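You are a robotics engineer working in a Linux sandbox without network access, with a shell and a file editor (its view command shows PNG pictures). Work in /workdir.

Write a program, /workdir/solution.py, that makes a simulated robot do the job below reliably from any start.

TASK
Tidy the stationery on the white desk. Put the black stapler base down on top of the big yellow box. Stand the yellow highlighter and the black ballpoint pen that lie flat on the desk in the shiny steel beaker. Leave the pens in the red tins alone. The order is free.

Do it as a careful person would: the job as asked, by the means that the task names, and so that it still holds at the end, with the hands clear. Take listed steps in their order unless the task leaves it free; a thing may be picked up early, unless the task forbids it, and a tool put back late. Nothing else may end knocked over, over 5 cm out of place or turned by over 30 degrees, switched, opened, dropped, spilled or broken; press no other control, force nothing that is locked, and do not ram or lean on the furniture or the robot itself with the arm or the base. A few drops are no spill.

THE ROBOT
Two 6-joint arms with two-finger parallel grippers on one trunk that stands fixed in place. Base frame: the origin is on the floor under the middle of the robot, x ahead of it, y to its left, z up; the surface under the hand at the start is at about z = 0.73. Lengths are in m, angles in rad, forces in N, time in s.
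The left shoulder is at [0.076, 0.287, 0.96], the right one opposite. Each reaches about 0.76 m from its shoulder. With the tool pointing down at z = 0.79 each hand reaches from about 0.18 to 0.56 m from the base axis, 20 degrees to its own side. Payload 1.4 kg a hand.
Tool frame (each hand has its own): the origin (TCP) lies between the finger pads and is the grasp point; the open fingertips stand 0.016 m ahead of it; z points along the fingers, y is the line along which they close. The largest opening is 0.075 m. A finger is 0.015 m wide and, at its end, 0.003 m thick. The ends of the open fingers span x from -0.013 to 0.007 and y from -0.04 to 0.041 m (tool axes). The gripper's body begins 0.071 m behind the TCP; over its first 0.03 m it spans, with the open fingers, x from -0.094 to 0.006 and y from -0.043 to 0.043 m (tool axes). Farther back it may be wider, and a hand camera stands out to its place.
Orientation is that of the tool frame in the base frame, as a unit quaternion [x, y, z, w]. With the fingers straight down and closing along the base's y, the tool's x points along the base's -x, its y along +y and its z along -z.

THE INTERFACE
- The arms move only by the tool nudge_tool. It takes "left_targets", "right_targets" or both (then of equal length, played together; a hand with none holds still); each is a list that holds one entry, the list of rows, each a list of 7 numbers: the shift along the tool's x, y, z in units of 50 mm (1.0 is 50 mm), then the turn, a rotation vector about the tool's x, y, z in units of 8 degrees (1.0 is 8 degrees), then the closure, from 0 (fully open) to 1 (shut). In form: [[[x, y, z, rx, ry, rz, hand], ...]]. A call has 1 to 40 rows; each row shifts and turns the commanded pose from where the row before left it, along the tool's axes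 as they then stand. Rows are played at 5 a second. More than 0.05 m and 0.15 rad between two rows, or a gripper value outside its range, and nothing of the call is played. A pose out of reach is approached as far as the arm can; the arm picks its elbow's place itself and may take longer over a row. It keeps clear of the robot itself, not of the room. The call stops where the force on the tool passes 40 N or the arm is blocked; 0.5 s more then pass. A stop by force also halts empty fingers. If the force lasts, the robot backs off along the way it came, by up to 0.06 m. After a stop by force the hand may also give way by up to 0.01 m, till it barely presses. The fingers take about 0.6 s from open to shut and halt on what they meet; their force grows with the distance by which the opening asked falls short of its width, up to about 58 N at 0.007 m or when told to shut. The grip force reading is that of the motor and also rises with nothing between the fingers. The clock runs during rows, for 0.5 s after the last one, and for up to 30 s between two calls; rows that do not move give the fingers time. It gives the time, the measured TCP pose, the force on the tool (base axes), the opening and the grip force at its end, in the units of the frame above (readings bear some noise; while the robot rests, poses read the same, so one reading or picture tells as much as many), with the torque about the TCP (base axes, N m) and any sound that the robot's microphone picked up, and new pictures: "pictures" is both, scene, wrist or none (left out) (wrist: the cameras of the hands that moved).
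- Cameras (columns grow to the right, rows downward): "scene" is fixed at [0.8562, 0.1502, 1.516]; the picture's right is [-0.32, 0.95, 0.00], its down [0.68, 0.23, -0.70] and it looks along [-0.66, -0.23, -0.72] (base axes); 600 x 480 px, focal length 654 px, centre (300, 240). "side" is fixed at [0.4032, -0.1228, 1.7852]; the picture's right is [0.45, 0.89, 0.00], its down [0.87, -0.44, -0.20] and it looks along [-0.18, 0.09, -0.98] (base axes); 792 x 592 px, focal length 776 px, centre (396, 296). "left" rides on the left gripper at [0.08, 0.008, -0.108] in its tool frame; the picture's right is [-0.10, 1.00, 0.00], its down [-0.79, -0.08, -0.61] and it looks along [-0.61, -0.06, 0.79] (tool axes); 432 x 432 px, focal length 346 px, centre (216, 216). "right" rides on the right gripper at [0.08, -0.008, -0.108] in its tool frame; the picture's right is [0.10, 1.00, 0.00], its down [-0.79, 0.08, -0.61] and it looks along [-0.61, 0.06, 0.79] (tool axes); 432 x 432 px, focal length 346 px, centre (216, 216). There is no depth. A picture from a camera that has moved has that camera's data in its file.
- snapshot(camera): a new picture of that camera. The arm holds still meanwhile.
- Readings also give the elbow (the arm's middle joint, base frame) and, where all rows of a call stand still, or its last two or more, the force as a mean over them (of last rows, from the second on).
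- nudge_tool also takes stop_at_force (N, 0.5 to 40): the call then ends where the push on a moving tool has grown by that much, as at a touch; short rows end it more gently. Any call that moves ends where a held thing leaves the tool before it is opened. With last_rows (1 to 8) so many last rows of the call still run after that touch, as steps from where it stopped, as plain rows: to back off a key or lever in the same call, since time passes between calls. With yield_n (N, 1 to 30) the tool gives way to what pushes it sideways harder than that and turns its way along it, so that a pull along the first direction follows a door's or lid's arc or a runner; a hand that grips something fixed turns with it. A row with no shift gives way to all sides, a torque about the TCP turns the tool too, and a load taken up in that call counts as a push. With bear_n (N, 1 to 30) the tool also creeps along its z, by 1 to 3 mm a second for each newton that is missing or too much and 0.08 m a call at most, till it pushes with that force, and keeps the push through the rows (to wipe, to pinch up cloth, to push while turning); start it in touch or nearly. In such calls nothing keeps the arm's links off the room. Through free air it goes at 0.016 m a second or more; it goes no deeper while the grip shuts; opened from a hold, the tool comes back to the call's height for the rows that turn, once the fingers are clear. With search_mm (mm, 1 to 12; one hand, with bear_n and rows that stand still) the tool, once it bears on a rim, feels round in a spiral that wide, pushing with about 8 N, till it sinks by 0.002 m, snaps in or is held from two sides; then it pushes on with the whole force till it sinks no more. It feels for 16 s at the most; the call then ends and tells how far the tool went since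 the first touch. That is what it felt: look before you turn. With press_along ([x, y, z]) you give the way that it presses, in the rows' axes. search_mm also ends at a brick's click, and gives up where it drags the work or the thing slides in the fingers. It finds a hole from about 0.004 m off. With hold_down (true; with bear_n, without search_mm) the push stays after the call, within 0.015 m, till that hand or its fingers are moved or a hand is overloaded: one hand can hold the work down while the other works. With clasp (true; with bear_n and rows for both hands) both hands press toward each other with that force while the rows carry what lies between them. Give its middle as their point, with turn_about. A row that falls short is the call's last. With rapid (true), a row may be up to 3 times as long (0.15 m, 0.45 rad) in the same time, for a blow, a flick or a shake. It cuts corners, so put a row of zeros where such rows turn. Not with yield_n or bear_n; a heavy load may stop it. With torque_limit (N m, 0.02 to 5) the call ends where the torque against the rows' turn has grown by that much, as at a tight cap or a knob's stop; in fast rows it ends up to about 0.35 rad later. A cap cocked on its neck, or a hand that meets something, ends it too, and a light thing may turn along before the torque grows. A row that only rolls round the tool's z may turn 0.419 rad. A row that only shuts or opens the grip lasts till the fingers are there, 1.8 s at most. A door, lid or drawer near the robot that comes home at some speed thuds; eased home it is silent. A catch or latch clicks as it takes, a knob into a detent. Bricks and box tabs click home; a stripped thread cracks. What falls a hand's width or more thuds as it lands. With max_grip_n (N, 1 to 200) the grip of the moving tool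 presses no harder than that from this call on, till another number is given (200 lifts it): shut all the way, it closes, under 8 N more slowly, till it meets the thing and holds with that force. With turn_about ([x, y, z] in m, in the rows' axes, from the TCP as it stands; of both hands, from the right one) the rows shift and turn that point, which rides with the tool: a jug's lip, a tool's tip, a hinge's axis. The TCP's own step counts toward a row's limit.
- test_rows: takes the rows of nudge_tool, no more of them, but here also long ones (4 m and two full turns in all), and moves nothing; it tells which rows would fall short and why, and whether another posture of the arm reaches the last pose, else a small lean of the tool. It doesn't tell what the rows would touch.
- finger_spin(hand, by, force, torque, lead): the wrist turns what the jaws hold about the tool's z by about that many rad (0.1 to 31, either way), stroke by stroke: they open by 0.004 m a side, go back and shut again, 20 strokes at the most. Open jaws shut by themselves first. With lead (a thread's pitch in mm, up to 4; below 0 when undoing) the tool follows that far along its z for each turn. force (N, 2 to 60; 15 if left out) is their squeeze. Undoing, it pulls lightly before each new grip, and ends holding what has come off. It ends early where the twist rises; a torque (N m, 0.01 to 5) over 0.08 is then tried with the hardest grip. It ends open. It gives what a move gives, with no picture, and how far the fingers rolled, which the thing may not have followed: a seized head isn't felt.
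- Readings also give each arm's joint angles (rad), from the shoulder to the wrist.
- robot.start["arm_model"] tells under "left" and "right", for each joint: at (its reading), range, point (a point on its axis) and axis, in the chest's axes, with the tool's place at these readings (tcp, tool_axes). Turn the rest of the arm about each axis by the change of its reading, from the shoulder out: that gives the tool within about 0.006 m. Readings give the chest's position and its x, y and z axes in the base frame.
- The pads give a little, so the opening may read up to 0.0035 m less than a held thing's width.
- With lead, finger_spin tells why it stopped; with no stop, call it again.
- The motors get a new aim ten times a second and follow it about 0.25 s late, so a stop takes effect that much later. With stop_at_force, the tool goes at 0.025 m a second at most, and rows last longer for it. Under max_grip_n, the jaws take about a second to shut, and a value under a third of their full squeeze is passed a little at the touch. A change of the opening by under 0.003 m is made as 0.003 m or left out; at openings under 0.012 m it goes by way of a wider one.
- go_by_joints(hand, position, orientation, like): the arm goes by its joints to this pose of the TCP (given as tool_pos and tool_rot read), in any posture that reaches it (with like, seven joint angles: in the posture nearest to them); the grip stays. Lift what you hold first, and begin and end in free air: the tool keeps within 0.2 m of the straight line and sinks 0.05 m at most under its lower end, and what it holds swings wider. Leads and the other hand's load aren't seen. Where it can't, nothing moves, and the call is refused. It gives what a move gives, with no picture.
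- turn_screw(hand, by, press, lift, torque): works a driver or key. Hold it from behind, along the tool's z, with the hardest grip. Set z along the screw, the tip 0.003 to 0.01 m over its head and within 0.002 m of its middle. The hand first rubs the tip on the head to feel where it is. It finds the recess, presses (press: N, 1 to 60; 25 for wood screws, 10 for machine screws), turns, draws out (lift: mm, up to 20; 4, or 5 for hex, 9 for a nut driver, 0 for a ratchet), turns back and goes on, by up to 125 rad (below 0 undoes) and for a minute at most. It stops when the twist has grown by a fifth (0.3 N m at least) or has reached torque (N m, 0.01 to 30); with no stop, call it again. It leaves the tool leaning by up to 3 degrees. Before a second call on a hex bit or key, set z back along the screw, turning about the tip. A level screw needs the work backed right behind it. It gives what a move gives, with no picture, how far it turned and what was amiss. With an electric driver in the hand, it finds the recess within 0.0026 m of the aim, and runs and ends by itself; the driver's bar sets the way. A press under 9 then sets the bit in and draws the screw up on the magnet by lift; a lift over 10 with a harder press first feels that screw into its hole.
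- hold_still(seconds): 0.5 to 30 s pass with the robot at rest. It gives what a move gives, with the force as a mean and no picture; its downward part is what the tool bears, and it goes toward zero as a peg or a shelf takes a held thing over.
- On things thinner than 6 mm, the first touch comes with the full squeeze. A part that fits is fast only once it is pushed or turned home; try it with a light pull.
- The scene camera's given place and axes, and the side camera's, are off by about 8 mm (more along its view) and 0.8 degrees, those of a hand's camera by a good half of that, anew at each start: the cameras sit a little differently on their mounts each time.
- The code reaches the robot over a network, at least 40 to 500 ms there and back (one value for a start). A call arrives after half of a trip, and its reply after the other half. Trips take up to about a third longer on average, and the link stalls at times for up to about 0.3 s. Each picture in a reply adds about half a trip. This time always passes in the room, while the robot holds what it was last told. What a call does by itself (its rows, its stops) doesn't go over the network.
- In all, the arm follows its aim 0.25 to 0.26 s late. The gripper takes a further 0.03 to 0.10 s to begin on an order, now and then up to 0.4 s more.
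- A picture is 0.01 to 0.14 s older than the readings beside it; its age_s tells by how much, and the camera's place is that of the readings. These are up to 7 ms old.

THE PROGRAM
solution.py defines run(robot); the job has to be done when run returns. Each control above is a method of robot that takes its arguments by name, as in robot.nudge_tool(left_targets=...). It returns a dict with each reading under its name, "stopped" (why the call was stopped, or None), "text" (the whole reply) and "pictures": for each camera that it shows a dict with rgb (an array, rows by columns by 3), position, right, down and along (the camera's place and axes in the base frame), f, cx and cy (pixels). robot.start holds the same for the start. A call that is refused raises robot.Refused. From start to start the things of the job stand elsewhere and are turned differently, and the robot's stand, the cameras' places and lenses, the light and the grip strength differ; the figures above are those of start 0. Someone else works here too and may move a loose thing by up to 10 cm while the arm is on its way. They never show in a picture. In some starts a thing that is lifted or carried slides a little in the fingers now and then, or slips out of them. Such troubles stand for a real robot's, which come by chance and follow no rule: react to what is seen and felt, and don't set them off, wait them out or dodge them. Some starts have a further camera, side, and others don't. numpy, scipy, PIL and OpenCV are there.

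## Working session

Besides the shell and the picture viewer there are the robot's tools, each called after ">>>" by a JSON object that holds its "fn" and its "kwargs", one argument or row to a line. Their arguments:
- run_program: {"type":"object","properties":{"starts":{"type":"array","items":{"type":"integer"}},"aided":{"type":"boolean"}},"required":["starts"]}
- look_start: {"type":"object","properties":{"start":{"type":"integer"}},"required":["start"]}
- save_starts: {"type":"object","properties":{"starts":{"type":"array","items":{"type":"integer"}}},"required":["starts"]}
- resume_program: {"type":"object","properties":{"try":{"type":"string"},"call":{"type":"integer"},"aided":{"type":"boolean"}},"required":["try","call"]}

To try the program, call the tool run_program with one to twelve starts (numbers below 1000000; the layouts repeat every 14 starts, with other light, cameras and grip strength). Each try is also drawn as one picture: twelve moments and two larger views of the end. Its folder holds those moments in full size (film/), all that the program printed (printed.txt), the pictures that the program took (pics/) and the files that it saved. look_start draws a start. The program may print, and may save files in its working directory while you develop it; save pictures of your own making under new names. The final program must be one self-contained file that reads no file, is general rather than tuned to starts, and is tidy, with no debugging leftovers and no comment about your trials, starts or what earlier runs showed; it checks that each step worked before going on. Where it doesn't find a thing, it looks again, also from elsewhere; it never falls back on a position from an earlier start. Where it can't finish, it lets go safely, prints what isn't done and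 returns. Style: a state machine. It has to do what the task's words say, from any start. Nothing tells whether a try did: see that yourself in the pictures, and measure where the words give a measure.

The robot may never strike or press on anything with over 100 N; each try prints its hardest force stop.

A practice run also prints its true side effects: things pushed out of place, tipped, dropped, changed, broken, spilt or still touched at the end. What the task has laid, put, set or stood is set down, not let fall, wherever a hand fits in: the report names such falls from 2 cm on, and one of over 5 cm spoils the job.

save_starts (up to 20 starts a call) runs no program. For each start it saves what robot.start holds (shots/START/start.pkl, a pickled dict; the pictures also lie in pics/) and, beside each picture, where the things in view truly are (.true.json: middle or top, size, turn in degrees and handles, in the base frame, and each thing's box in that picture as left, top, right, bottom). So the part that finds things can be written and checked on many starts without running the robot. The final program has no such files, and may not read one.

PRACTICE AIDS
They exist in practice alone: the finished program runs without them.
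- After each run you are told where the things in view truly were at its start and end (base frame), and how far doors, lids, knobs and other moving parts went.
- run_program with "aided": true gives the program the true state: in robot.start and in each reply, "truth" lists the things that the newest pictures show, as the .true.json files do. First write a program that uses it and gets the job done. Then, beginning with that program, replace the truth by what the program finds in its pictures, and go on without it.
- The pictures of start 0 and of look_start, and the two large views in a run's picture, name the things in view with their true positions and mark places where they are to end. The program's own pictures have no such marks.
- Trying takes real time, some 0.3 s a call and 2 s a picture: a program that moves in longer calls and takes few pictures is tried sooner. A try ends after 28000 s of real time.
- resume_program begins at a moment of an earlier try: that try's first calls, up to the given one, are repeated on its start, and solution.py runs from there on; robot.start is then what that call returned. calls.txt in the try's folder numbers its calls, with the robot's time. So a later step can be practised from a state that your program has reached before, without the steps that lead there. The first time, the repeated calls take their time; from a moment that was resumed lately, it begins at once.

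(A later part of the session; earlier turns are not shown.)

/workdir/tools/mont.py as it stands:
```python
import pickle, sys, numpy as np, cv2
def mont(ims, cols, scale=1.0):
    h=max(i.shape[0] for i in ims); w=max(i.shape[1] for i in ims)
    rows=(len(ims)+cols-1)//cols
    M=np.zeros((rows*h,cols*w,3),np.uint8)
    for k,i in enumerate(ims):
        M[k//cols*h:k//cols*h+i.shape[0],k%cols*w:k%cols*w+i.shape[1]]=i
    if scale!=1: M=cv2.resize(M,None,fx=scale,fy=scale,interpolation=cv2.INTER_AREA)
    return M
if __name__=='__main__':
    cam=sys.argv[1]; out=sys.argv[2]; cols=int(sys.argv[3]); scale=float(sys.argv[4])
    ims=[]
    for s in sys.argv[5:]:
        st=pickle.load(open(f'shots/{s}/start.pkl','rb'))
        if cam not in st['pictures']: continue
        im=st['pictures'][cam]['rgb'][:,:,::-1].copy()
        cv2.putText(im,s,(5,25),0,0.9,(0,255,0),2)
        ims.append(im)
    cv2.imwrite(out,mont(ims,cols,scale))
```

View /workdir/runs/002_start0/film.png

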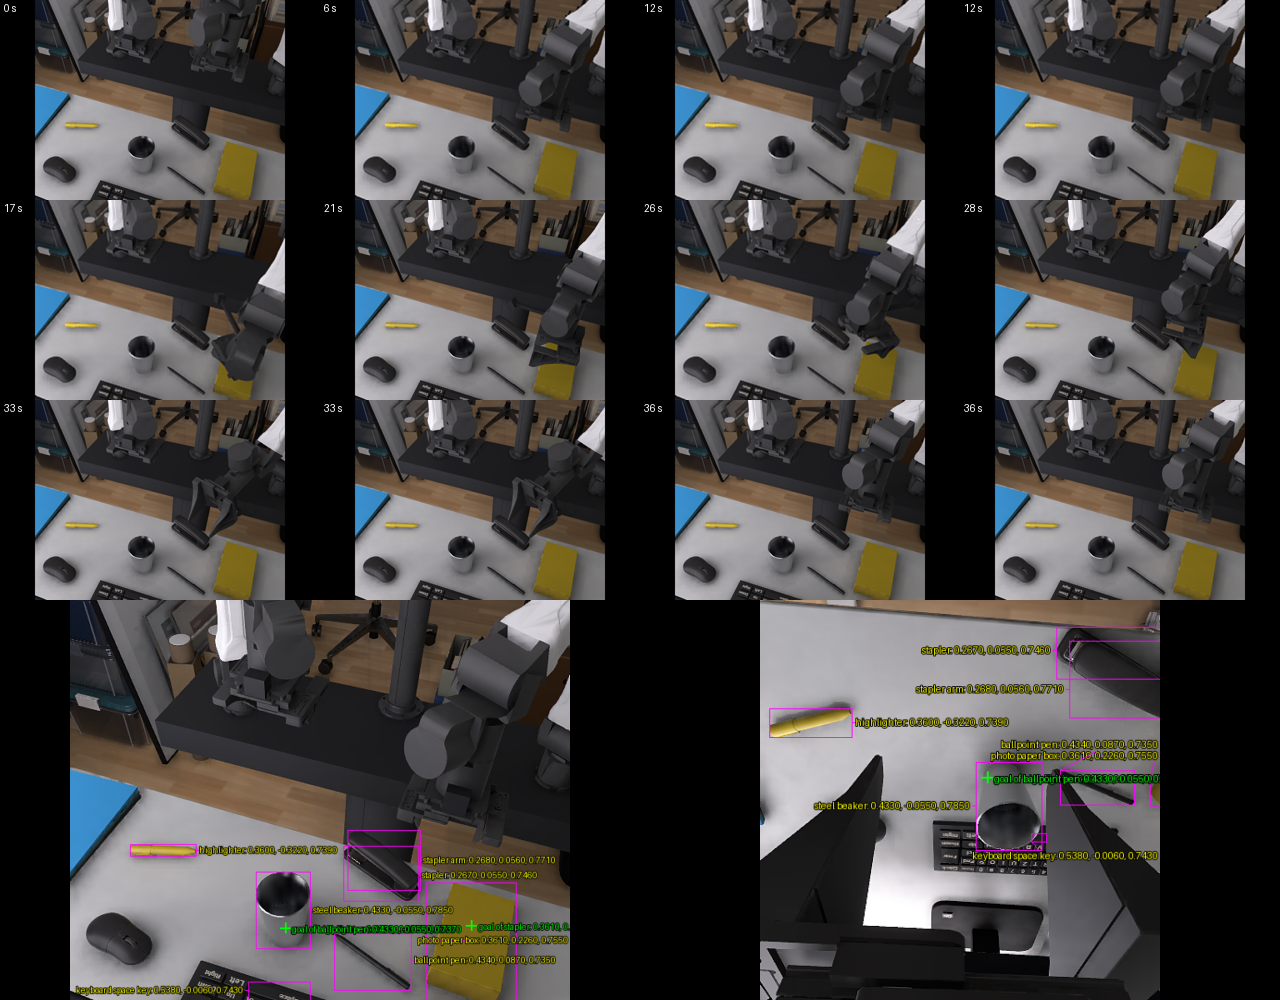

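```bash
cd /workdir && cat > tools/logm.py <<'E'
import pickle, sys, numpy as np, cv2
sys.path.insert(0,'tools')
from mont import mont
L=pickle.load(open(sys.argv[1]+'/log.pkl','rb'))
cams=sys.argv[2].split(','); ims=[]
for i,e in enumerate(L):
    for c in cams:
        if c in e['r'].get('pictures',{}):
            im=e['r']['pictures'][c]['rgb'][:,:,::-1].copy()
            cv2.putText(im,f"{i} {e['tag']}",(5,20),0,0.6,(0,255,0),2); ims.append(im)
a,b=(int(sys.argv[5]),int(sys.argv[6])) if len(sys.argv)>5 else (0,99)
print(len(ims))
cv2.imwrite('view/a.png',mont(ims[a:b],int(sys.argv[3]),float(sys.argv[4])))
E
python3 tools/logm.py runs/002_start0 left 4 1 1 13; python3 -c "
import pickle
L=pickle.load(open('runs/002_start0/log.pkl','rb'))
for i,e in enumerate(L):
    r=e['r']
    if i in(13,14,15): print(i,[l for l in r['text'].split('\n') if not l.startswith('right') and not l.startswith('chest')])
print(L[1]['r']['truth'][:2], L[1]['r']['pictures']['left'].keys())
"; ls runs/002_start0/pics | head
```

```text
12
13 ['time_s: 14.3', 'left_tool_pos: [0.3951, 0.1487, 0.9235]', 'left_tool_rot: [-0.003, 1.0, 0.0, -0.001]', 'left_ft_force: [-8.2, 2.6, -2.1]', 'left_moment: [0.0, 0.04, 0.06]', 'left_width: 0.0378', 'left_grasp_force: 0.0', 'left_joint angles: [0.379, 0.546, 0.0, 1.351, 1.244, 1.571, 0.386]', 'left_elbow: [0.2061, 0.242, 1.1861]', "left joints allow a turn about the tool's z of: [2.443, -1.745]"]
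14 ['time_s: 15.4', 'left_tool_pos: [0.4233, 0.1499, 0.9136]', 'left_tool_rot: [0.001, 0.996, 0.002, -0.084]', 'left_ft_force: [-12.1, 5.0, -2.4]', 'left_moment: [-0.02, -0.02, 0.0]', 'left_width: 0.0109', 'left_grasp_force: 0.0', 'left_joint angles: [0.335, 0.857, 0.0, 0.913, 1.531, 1.52, 0.33]', 'left_elbow: [0.2673, 0.2281, 1.1331]', 'left hand out of reach, approached as far as the arm can: row 2 (row 2: joint 4 at its end (1 is at the shoulder); short by 0.01 m and 0.052 rad)', "left joints allow a turn about the tool's z of: [2.443, -1.745]"]
15 ['time_s: 17.5', 'left_tool_pos: [0.4239, 0.15, 0.9061]', 'left_tool_rot: [-0.366, 0.923, -0.092, -0.081]', 'left_ft_force: [7.2, -0.9, 0.4]', 'left_moment: [0.03, 0.02, -0.05]', 'left_width: 0.0', 'left_grasp_force: 44.5', 'left_joint angles: [0.201, 0.613, 0.0, 1.375, 1.19, 1.328, 0.951]', 'left_elbow: [0.228, 0.2659, 1.1761]', "left joints allow a turn about the tool's z of: [3.142, -1.047]"]
[{'name': 'stapler', 'centre': [0.267, 0.055, 0.746], 'size': [0.15, 0.038, 0.032], 'yaw': 68.0, 'tilt': 0, 'foot_top_z': [0.73, 0.762]}, {'name': 'photo paper box', 'centre': [0.361, 0.226, 0.755], 'size': [0.16, 0.1, 0.05], 'yaw': -1.0, 'tilt': 0, 'foot_top_z': [0.73, 0.78]}] dict_keys(['position', 'right', 'down', 'along', 'f', 'cx', 'cy', 'age_s', 'rgb'])
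000_left.json
000_left.png
000_right.json
000_right.png
000_scene.json
000_scene.png
000_side.json
000_side.png
001_left.json
001_left.png
```

View /workdir/view/a.png

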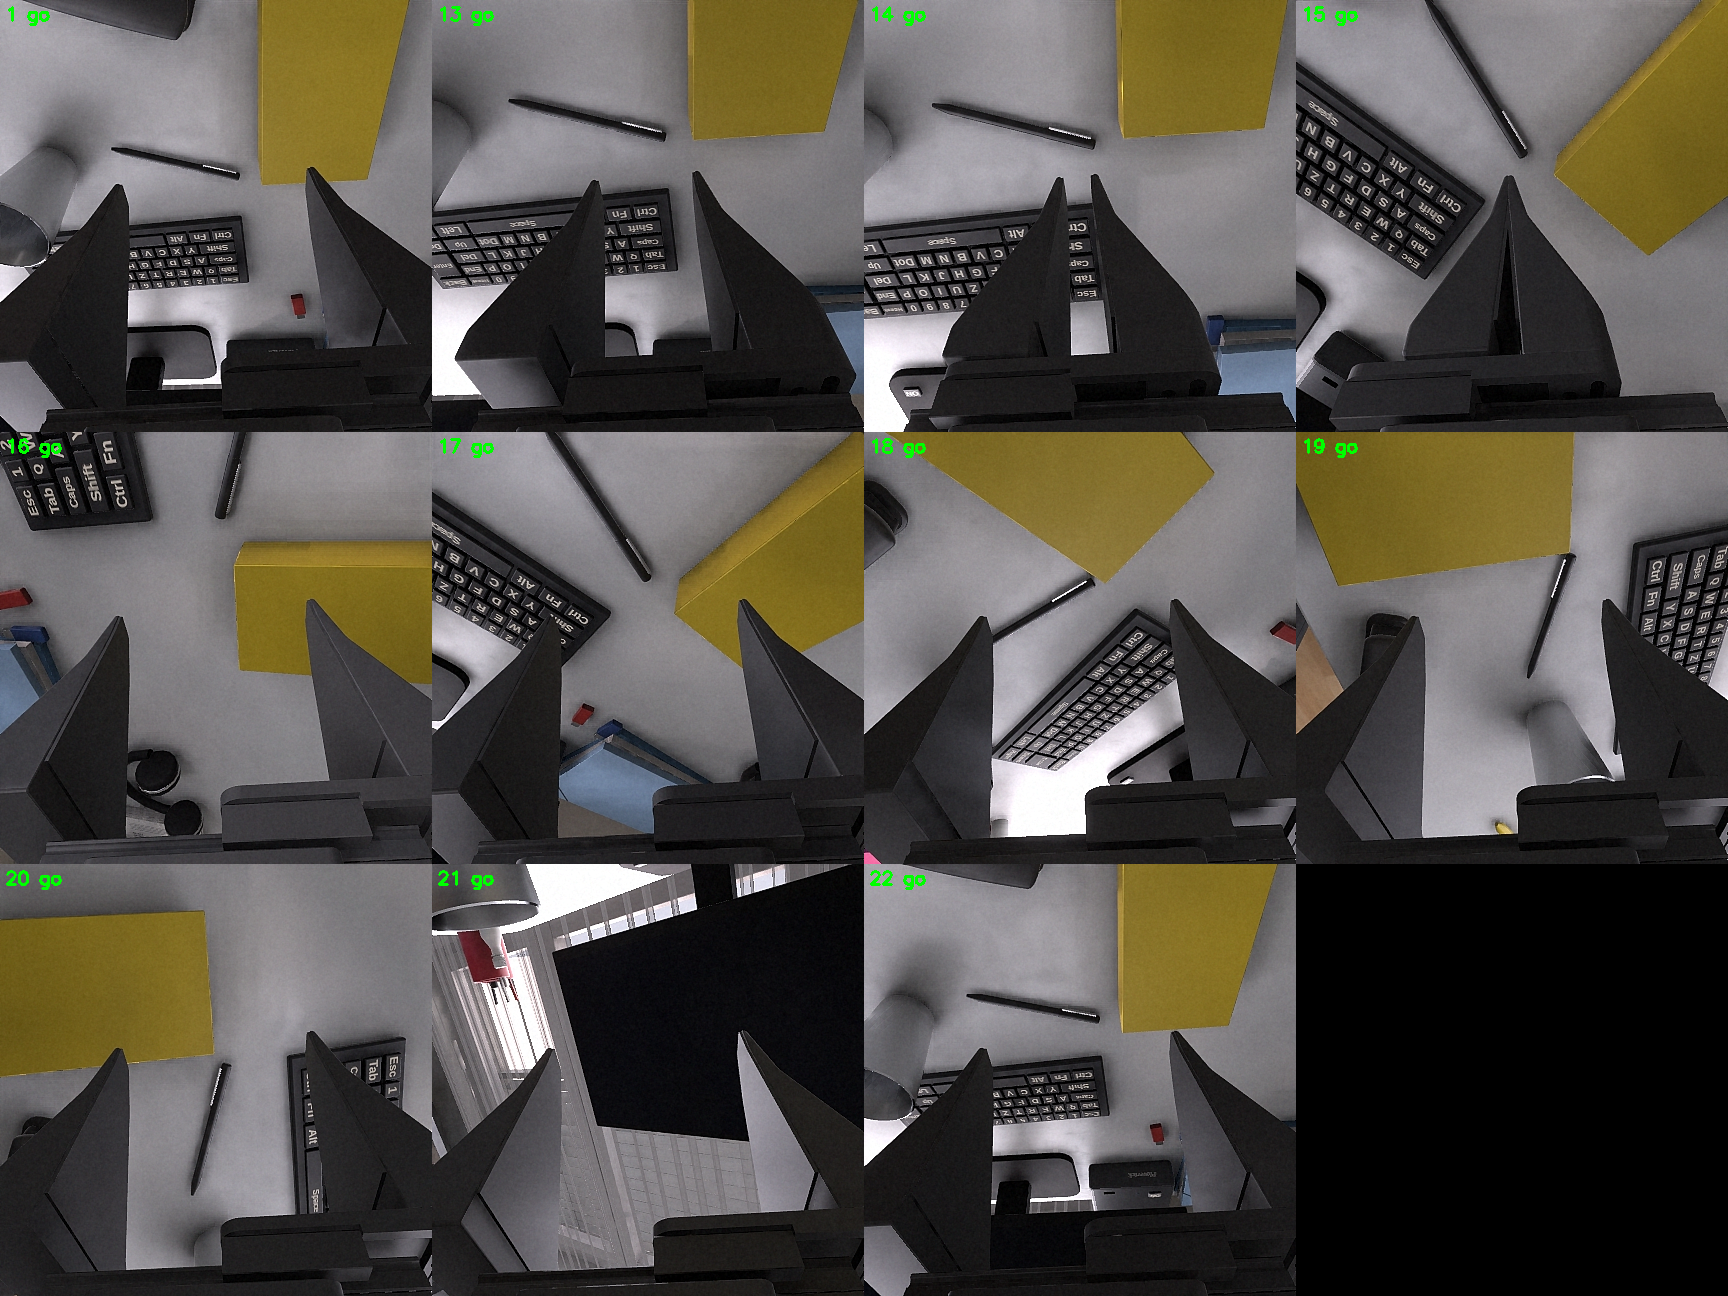

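```bash
cd /workdir && cat > tools/kin0.py <<'E'
import pickle, numpy as np
from scipy.spatial.transform import Rotation as Rot
def fk(m,q,all=False):
    R=np.eye(3);t=np.zeros(3);P=[];A=[]
    for a,p,ax,qi in zip(m['at'],m['point'],m['axis'],q):
        ax=np.array(ax,float);p=np.array(p)
        P.append(R@p+t);A.append(R@ax)
        if not ax.any(): continue
        Ri=Rot.from_rotvec(ax/np.linalg.norm(ax)*(qi-a)).as_matrix()
        t=t+R@(p-Ri@p);R=R@Ri
    o=R@np.array(m['tcp'])+t, R@np.array(m['tool_axes']).T
    return (*o,np.array(P),np.array(A)) if all else o
if __name__=='__main__':
    np.set_printoptions(precision=4,suppress=True,linewidth=150)
    L=pickle.load(open('runs/002_start0/log.pkl','rb'))
    m=L[0]['r']['arm_model']['left']
    for e in L[::3]:
        r=e['r'];p,R=fk(m,r['left_joint angles'])
        print(p+[0,0,.96]-r['left_tool_pos'],np.degrees(Rot.from_matrix(R@Rot.from_quat(r['left_tool_rot']).as_matrix().T).as_rotvec()))
    for s in (0,3):
      for h in ('left','right'):
        m=pickle.load(open(f'shots/{s}/start.pkl','rb'))['arm_model'][h]
        p,R,P,A=fk(m,[0,0,0,np.pi/2,0,np.pi/2,0],True)
        print(s,h,p,R.T.ravel());print(np.c_[P,A])
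    for s in range(20):
        st=pickle.load(open(f'shots/{s}/start.pkl','rb'))
        o=[]
        for h in ('left','right'):
            R=Rot.from_quat(st[h+'_tool_rot']).as_matrix();c=st['pictures'][h]
            o+=[*(R.T@(c['position']-st[h+'_tool_pos'])),*(R.T@c['along']),c['f']]
        print(s,np.array(o))
E
python3 tools/kin0.py; ls runs/002_start0/pics | tail -12; cat runs/002_start0/pics/001_left.json
```

```text
[ 0.0003  0.0002 -0.0003] [ 0.0548 -0.0793  0.0001]
[ 0.0002  0.0001 -0.0004] [ 0.1292 -0.017  -0.0565]
[ 0.0001  0.0002 -0.0001] [ 0.0999  0.0517 -0.0572]
[0.0001 0.0003 0.    ] [0.1007 0.0513 0.0001]
[0.0001 0.0004 0.0001] [-0.0098  0.0493 -0.0002]
[-0.0003 -0.0003 -0.0003] [ 0.0185  0.0224 -0.0362]
[ 0.0003  0.0004 -0.    ] [-0.0283 -0.0199  0.0492]
[-0.0004 -0.0004 -0.0003] [ 0.0756  0.069  -0.1077]
0 left [0.5653 0.3001 0.2799] [-0.      0.     -1.     -0.      1.      0.0001  1.      0.     -0.    ]
[[ 0.06    0.3    -0.0409  0.      0.     -1.    ]
 [ 0.08    0.2999  0.     -0.      1.      0.    ]
 [ 0.08    0.2999  0.      0.      0.      0.    ]
 [ 0.0799  0.3     0.264  -0.      1.     -0.    ]
 [ 0.325   0.3     0.324  -0.      1.     -0.    ]
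 [ 0.399   0.3     0.3635  0.0001  0.      1.    ]
 [ 0.4343  0.3     0.324  -1.     -0.      0.    ]]
0 right [ 0.5653 -0.2999  0.2799] [-0.0001 -0.     -1.     -0.0001  1.     -0.      1.      0.0001 -0.    ]
[[ 0.06   -0.3    -0.0409  0.      0.      1.    ]
 [ 0.08   -0.3     0.     -0.0001  1.      0.    ]
 [ 0.08   -0.3     0.      0.      0.      0.    ]
 [ 0.08   -0.3     0.264  -0.0001  1.      0.    ]
 [ 0.325  -0.2999  0.324  -0.0001  1.      0.    ]
 [ 0.399  -0.2999  0.3634 -0.     -0.     -1.    ]
 [ 0.4343 -0.3     0.3239  1.      0.0001 -0.    ]]
3 left [0.5653 0.3    0.2799] [-0.0001 -0.     -1.      0.      1.      0.      1.     -0.     -0.0001]
[[ 0.06    0.3    -0.0409  0.      0.     -1.    ]
 [ 0.08    0.3     0.      0.0001  1.      0.    ]
 [ 0.08    0.3     0.      0.      0.      0.    ]
 [ 0.08    0.3     0.264   0.0001  1.     -0.    ]
 [ 0.325   0.2999  0.324   0.0001  1.     -0.    ]
 [ 0.399   0.3     0.3635  0.0001 -0.      1.    ]
 [ 0.4343  0.3     0.324  -1.      0.      0.0001]]
3 right [ 0.5653 -0.3     0.2801] [ 0.0001 -0.0001 -1.      0.0001  1.     -0.0001  1.      0.      0.0001]
[[ 0.06   -0.3    -0.0409  0.      0.      1.    ]
 [ 0.08   -0.3     0.      0.0001  1.      0.    ]
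 [ 0.08   -0.3     0.      0.      0.      0.    ]
 [ 0.0799 -0.3     0.264   0.0001  1.      0.    ]
 [ 0.325  -0.3     0.3241  0.0001  1.      0.    ]
 [ 0.399  -0.3     0.3635  0.0001 -0.     -1.    ]
 [ 0.4343 -0.3     0.324   1.      0.      0.0001]]
0 [  0.0802   0.0074  -0.1086  -0.6108  -0.0574   0.7896 345.8      0.0799  -0.0076  -0.1083  -0.6095   0.0619   0.7904 345.8   ]
1 [  0.0795   0.008   -0.1084  -0.609   -0.0585   0.7911 345.8      0.0795  -0.008   -0.1083  -0.6086   0.059    0.7912 345.8   ]
2 [  0.0799   0.0075  -0.1088  -0.6086  -0.0595   0.7911 345.8      0.0799  -0.0077  -0.1084  -0.6097   0.0588   0.7903 345.8   ]
3 [  0.0798   0.0073  -0.1089  -0.6092  -0.0601   0.7908 345.8      0.0799  -0.0077  -0.1082  -0.6097   0.0594   0.7904 345.8   ]
4 [  0.0789   0.0077  -0.1069  -0.6101  -0.0584   0.7902 345.8      0.08    -0.0078  -0.108   -0.6086   0.0596   0.7912 345.8   ]
5 [  0.08     0.0079  -0.1086  -0.6081  -0.0598   0.7916 345.8      0.0795  -0.0078  -0.1083  -0.6089   0.0616   0.7909 345.8   ]
6 [  0.08     0.0074  -0.1088  -0.6075  -0.0597   0.792  345.8      0.0795  -0.0076  -0.1084  -0.6083   0.0586   0.7915 345.8   ]
7 [  0.0795   0.0081  -0.1084  -0.6097  -0.0597   0.7903 345.8      0.0799  -0.0083  -0.1085  -0.6084   0.0619   0.7913 345.8   ]
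8 [  0.0797   0.0075  -0.1087  -0.6088  -0.0588   0.7912 345.8      0.0799  -0.0077  -0.1084  -0.6074   0.0596   0.7922 345.8   ]
9 [  0.0793   0.0083  -0.1088  -0.6097  -0.0582   0.7905 345.8      0.0797  -0.0082  -0.1086  -0.6091   0.0617   0.7907 345.8   ]
10 [  0.0804   0.0083  -0.1089  -0.6099  -0.0614   0.79   345.8      0.0781  -0.0076  -0.1066  -0.6108   0.0581   0.7897 345.8   ]
11 [  0.0798   0.0077  -0.1088  -0.6096  -0.0588   0.7905 345.8      0.0799  -0.0076  -0.1086  -0.6097   0.0622   0.7902 345.8   ]
12 [  0.0796   0.0075  -0.1088  -0.6091  -0.0574   0.791  345.8      0.0802  -0.0081  -0.1083  -0.6092   0.062    0.7906 345.8   ]
13 [  0.0793   0.0076  -0.1086  -0.6086  -0.0583   0.7914 345.8      0.0797  -0.0081  -0.1084  -0.6094   0.0621   0.7904 345.8   ]
14 [  0.0795   0.0081  -0.1085  -0.608   -0.0596   0.7917 345.8      0.0784  -0.0078  -0.1066  -0.6088   0.0591   0.7913 345.8   ]
15 [  0.0798   0.0075  -0.109   -0.6088  -0.0594   0.7911 345.8      0.0799  -0.008   -0.1082  -0.6079   0.0601   0.7917 345.8   ]
16 [  0.0802   0.008   -0.1084  -0.6095  -0.061    0.7904 345.8      0.0798  -0.0077  -0.1083  -0.6095   0.0612   0.7904 345.8   ]
17 [  0.0796   0.0076  -0.1084  -0.6083  -0.0607   0.7913 345.8      0.08    -0.0081  -0.1081  -0.6083   0.0592   0.7916 345.8   ]
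18 [  0.0804   0.008   -0.1087  -0.61    -0.0595   0.7902 345.8      0.0798  -0.0079  -0.1081  -0.61     0.06     0.7901 345.8   ]
19 [  0.0795   0.0077  -0.1087  -0.6097  -0.0584   0.7905 345.8      0.0798  -0.0079  -0.1083  -0.6098   0.0618   0.7902 345.8   ]
024_scene.json
024_scene.png
025_left.json
025_left.png
026_left.json
026_left.png
026_scene.json
026_scene.png
027_left.json
027_left.png
029_scene.json
029_scene.png
{"position": [0.2474, 0.157, 1.063], "right": [0.0941, 0.9955, -0.0042], "down": [0.7794, -0.071, 0.6224], "along": [0.6195, -0.0618, -0.7826], "f": 345.8, "cx": 216.0, "cy": 216.0, "age_s": 0.036}
```

```bash
cd /workdir && mkdir -p src
cat > src/geo.py <<'E'
import numpy as np, cv2
from scipy.spatial.transform import Rotation as Rot
SIDE={'left':1.0,'right':-1.0}
DOWN=np.diag([-1.,1,-1])
R0=np.array([[0,0,1.],[0,1,0],[-1,0,0]])
WRIST_TO_TCP=np.array([0.0441,0,0.1663])
LO=np.array([-2.583,-1.536,0.035,-1.536,0.035,-2.059]);HI=np.array([3.019,2.059,3.054,1.536,3.107,2.059])
def rx(a): c,s=np.cos(a),np.sin(a); return np.array([[1,0,0],[0,c,-s],[0,s,c]])
def ry(a): c,s=np.cos(a),np.sin(a); return np.array([[c,0,s],[0,1,0],[-s,0,c]])
def rz(a): c,s=np.cos(a),np.sin(a); return np.array([[c,-s,0],[s,c,0],[0,0,1]])
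def rv(v): return cv2.Rodrigues(np.asarray(v,float))[0]
def logr(R): return Rot.from_matrix(R).as_rotvec()
def q6(q): return np.delete(np.asarray(q,float),2)
def fk(h,q,full=False):
    s=SIDE[h];A=rz(-s*q[0]);B=np.array([0.06,0.3*s,0.96])
    S=B+A@[0.02,0,0]
    E=S+A@ry(q[1])@[0,0,0.264]
    t2=q[1]+q[2]-np.pi/2
    J=E+A@ry(t2)@[0.245,0,0.06]
    A3=A@ry(t2+q[3]);W=J+A3@[0.074,0,0]
    A4=A3@rz(s*(q[4]-np.pi/2))
    R=A4@rx(-s*q[5])@R0
    p=W+R@WRIST_TO_TCP
    if full: return p,R,np.array([B,S,E,J,W,W]),np.array([[0,0,-s],A[:,1],A[:,1],A[:,1],s*A3[:,2],-s*A4[:,0]])
    return p,R
def ik(h,p,R):
    s=SIDE[h];W=p-R@WRIST_TO_TCP-[0.06,0.3*s,0.96]
    phi=np.arctan2(W[1],W[0]);M=rz(-phi)@R@R0.T
    a=np.arcsin(np.clip(M[1,0],-1,1));t3=np.arctan2(-M[2,0],M[0,0]);b=np.arctan2(-M[1,2],M[1,1])
    r=np.hypot(W[0],W[1])-0.02-0.074*np.cos(t3);z=W[2]+0.074*np.sin(t3)
    l1,l2=0.264,np.hypot(0.245,0.06);d=np.hypot(r,z)
    if d>l1+l2: return None
    q1=np.arctan2(r,z)-np.arccos(np.clip((l1*l1+d*d-l2*l2)/(2*l1*d),-1,1))
    t2=np.arctan2(-(z-l1*np.cos(q1)),r-l1*np.sin(q1))+np.arctan2(0.06,0.245)
    return np.array([-s*phi,q1,t2-q1+np.pi/2,t3-t2,s*a+np.pi/2,-s*b])
def margin(h,p,R):
    q=ik(h,p,R)
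    return -1. if q is None else min((q-LO).min(),(HI-q).min(),q[2]-0.45)
def ori(yaw,tilt):
    return rz(np.radians(yaw))@ry(np.radians(tilt))@DOWN
def pose(r,h):
    return np.array(r[h+'_tool_pos']), Rot.from_quat(r[h+'_tool_rot']).as_matrix()
def rows_to(p0,R0,p1,R1,g,step=0.03,ang=0.12):
    w=logr(R0.T@R1)
    n=int(max(1,np.ceil(np.linalg.norm(p1-p0)/step),np.ceil(np.linalg.norm(w)/ang)))
    rows=[];R=R0
    for i in range(n):
        rows.append([*(R.T@(p1-p0)/n/0.05),*(w/n/np.radians(8)),g])
        R=R@rv(w/n)
    return [[float(x) for x in r] for r in rows]
E
cat > solution.py <<'E'
import sys; sys.path.insert(0,'/workdir/src')
from geo import *
import pickle
def run(robot):
    LOG=[dict(tag='start',r=robot.start)]
    cmd={h:pose(robot.start,h) for h in SIDE}
    T={t['name']:t for t in robot.start['truth']}
    rng=np.random.default_rng(1)
    def go(h,p1,R1,g=0,pic='wrist',tag='go'):
        rows=rows_to(*cmd[h],np.array(p1),R1,g)+[[0,0,0,0,0,0,g]]
        r=robot.nudge_tool(**{h+'_targets':[rows]},pictures=pic)
        cmd[h]=(np.array(p1),R1)
        q,Q=pose(r,h)
        print(h,tag,'err',np.round((q-p1)*1e3,1),np.round(np.degrees(logr(Q@R1.T)),1),r[h+'_ft_force'],r['stopped'],[l for l in r['text'].split('\n') if 'reach' in l or 'short' in l])
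        LOG.append(dict(tag=tag,r=r,hand=h,p=p1,R=R1))
    def clear(h,p1,R1):
        p0,Ra=cmd[h];w=logr(Ra.T@R1)
        return np.linalg.norm(w)<2.2 and all(margin(h,p0+(p1-p0)*t,Ra@rv(w*t))>0.03 for t in np.linspace(0.15,1,14))
    go('right',[0.30,-0.33,0.98],ori(0,-10),pic='none')
    box=np.array(T['photo paper box']['centre'])
    key=np.array([T['keyboard space key']['centre'][0] if 'keyboard space key' in T else 0.56,0.08,0.74])
    for h in ('left','right'):
        n=0
        for _ in range(20000):
            R=ori(rng.uniform(-130,130),rng.uniform(-40,25))@rx(np.radians(rng.uniform(-20,20)))
            if h=='left':
                tgt=key+(box-key)*rng.uniform(0.3,0.7); p=np.array([rng.uniform(0.25,0.58),rng.uniform(0.0,0.36),rng.uniform(0.89,1.02)])
            else:
                tgt=key+[-0.04,-0.17,0]; p=np.array([rng.uniform(0.25,0.55),rng.uniform(-0.35,0.02),rng.uniform(0.92,1.02)])
            c=p+R@[0.08,0,-0.108];d=tgt-c;d/=np.linalg.norm(d)
            if d@(R@[-0.45,0,0.89])>0.985 and clear(h,p,R):
                go(h,p,R);n+=1
                if n==16: break
        if h=='left':
            for yaw in (0,-30,30,60,-60,90,-90):
                if clear(h,np.array([0.32,0.36,0.98]),ori(yaw,-10)): go(h,np.array([0.32,0.36,0.98]),ori(yaw,-10),pic='none');break
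            else: break
    pickle.dump(LOG,open('log.pkl','wb'))
E
python3 - <<'E'
import sys,pickle; sys.path.insert(0,'src')
from geo import *
L=pickle.load(open('runs/002_start0/log.pkl','rb'))
for e in L[::4]:
    for h in SIDE:
        r=e['r'];p,R=pose(r,h);q=q6(r[h+'_joint angles'])
        print(np.abs(fk(h,q)[0]-p).max().round(4),np.abs(ik(h,p,R)-q).max().round(4),end=' | ')
E
```

```text
0.0003 0.0016 | 0.0003 0.0015 | 0.0001 0.0021 | 0.0002 0.0011 | 0.0002 0.001 | 0.0002 0.0011 | 0.0004 0.0012 | 0.0002 0.0011 | 0.0003 0.0024 | 0.0002 0.0011 | 0.0003 0.001 | 0.0003 0.0011 | 
```

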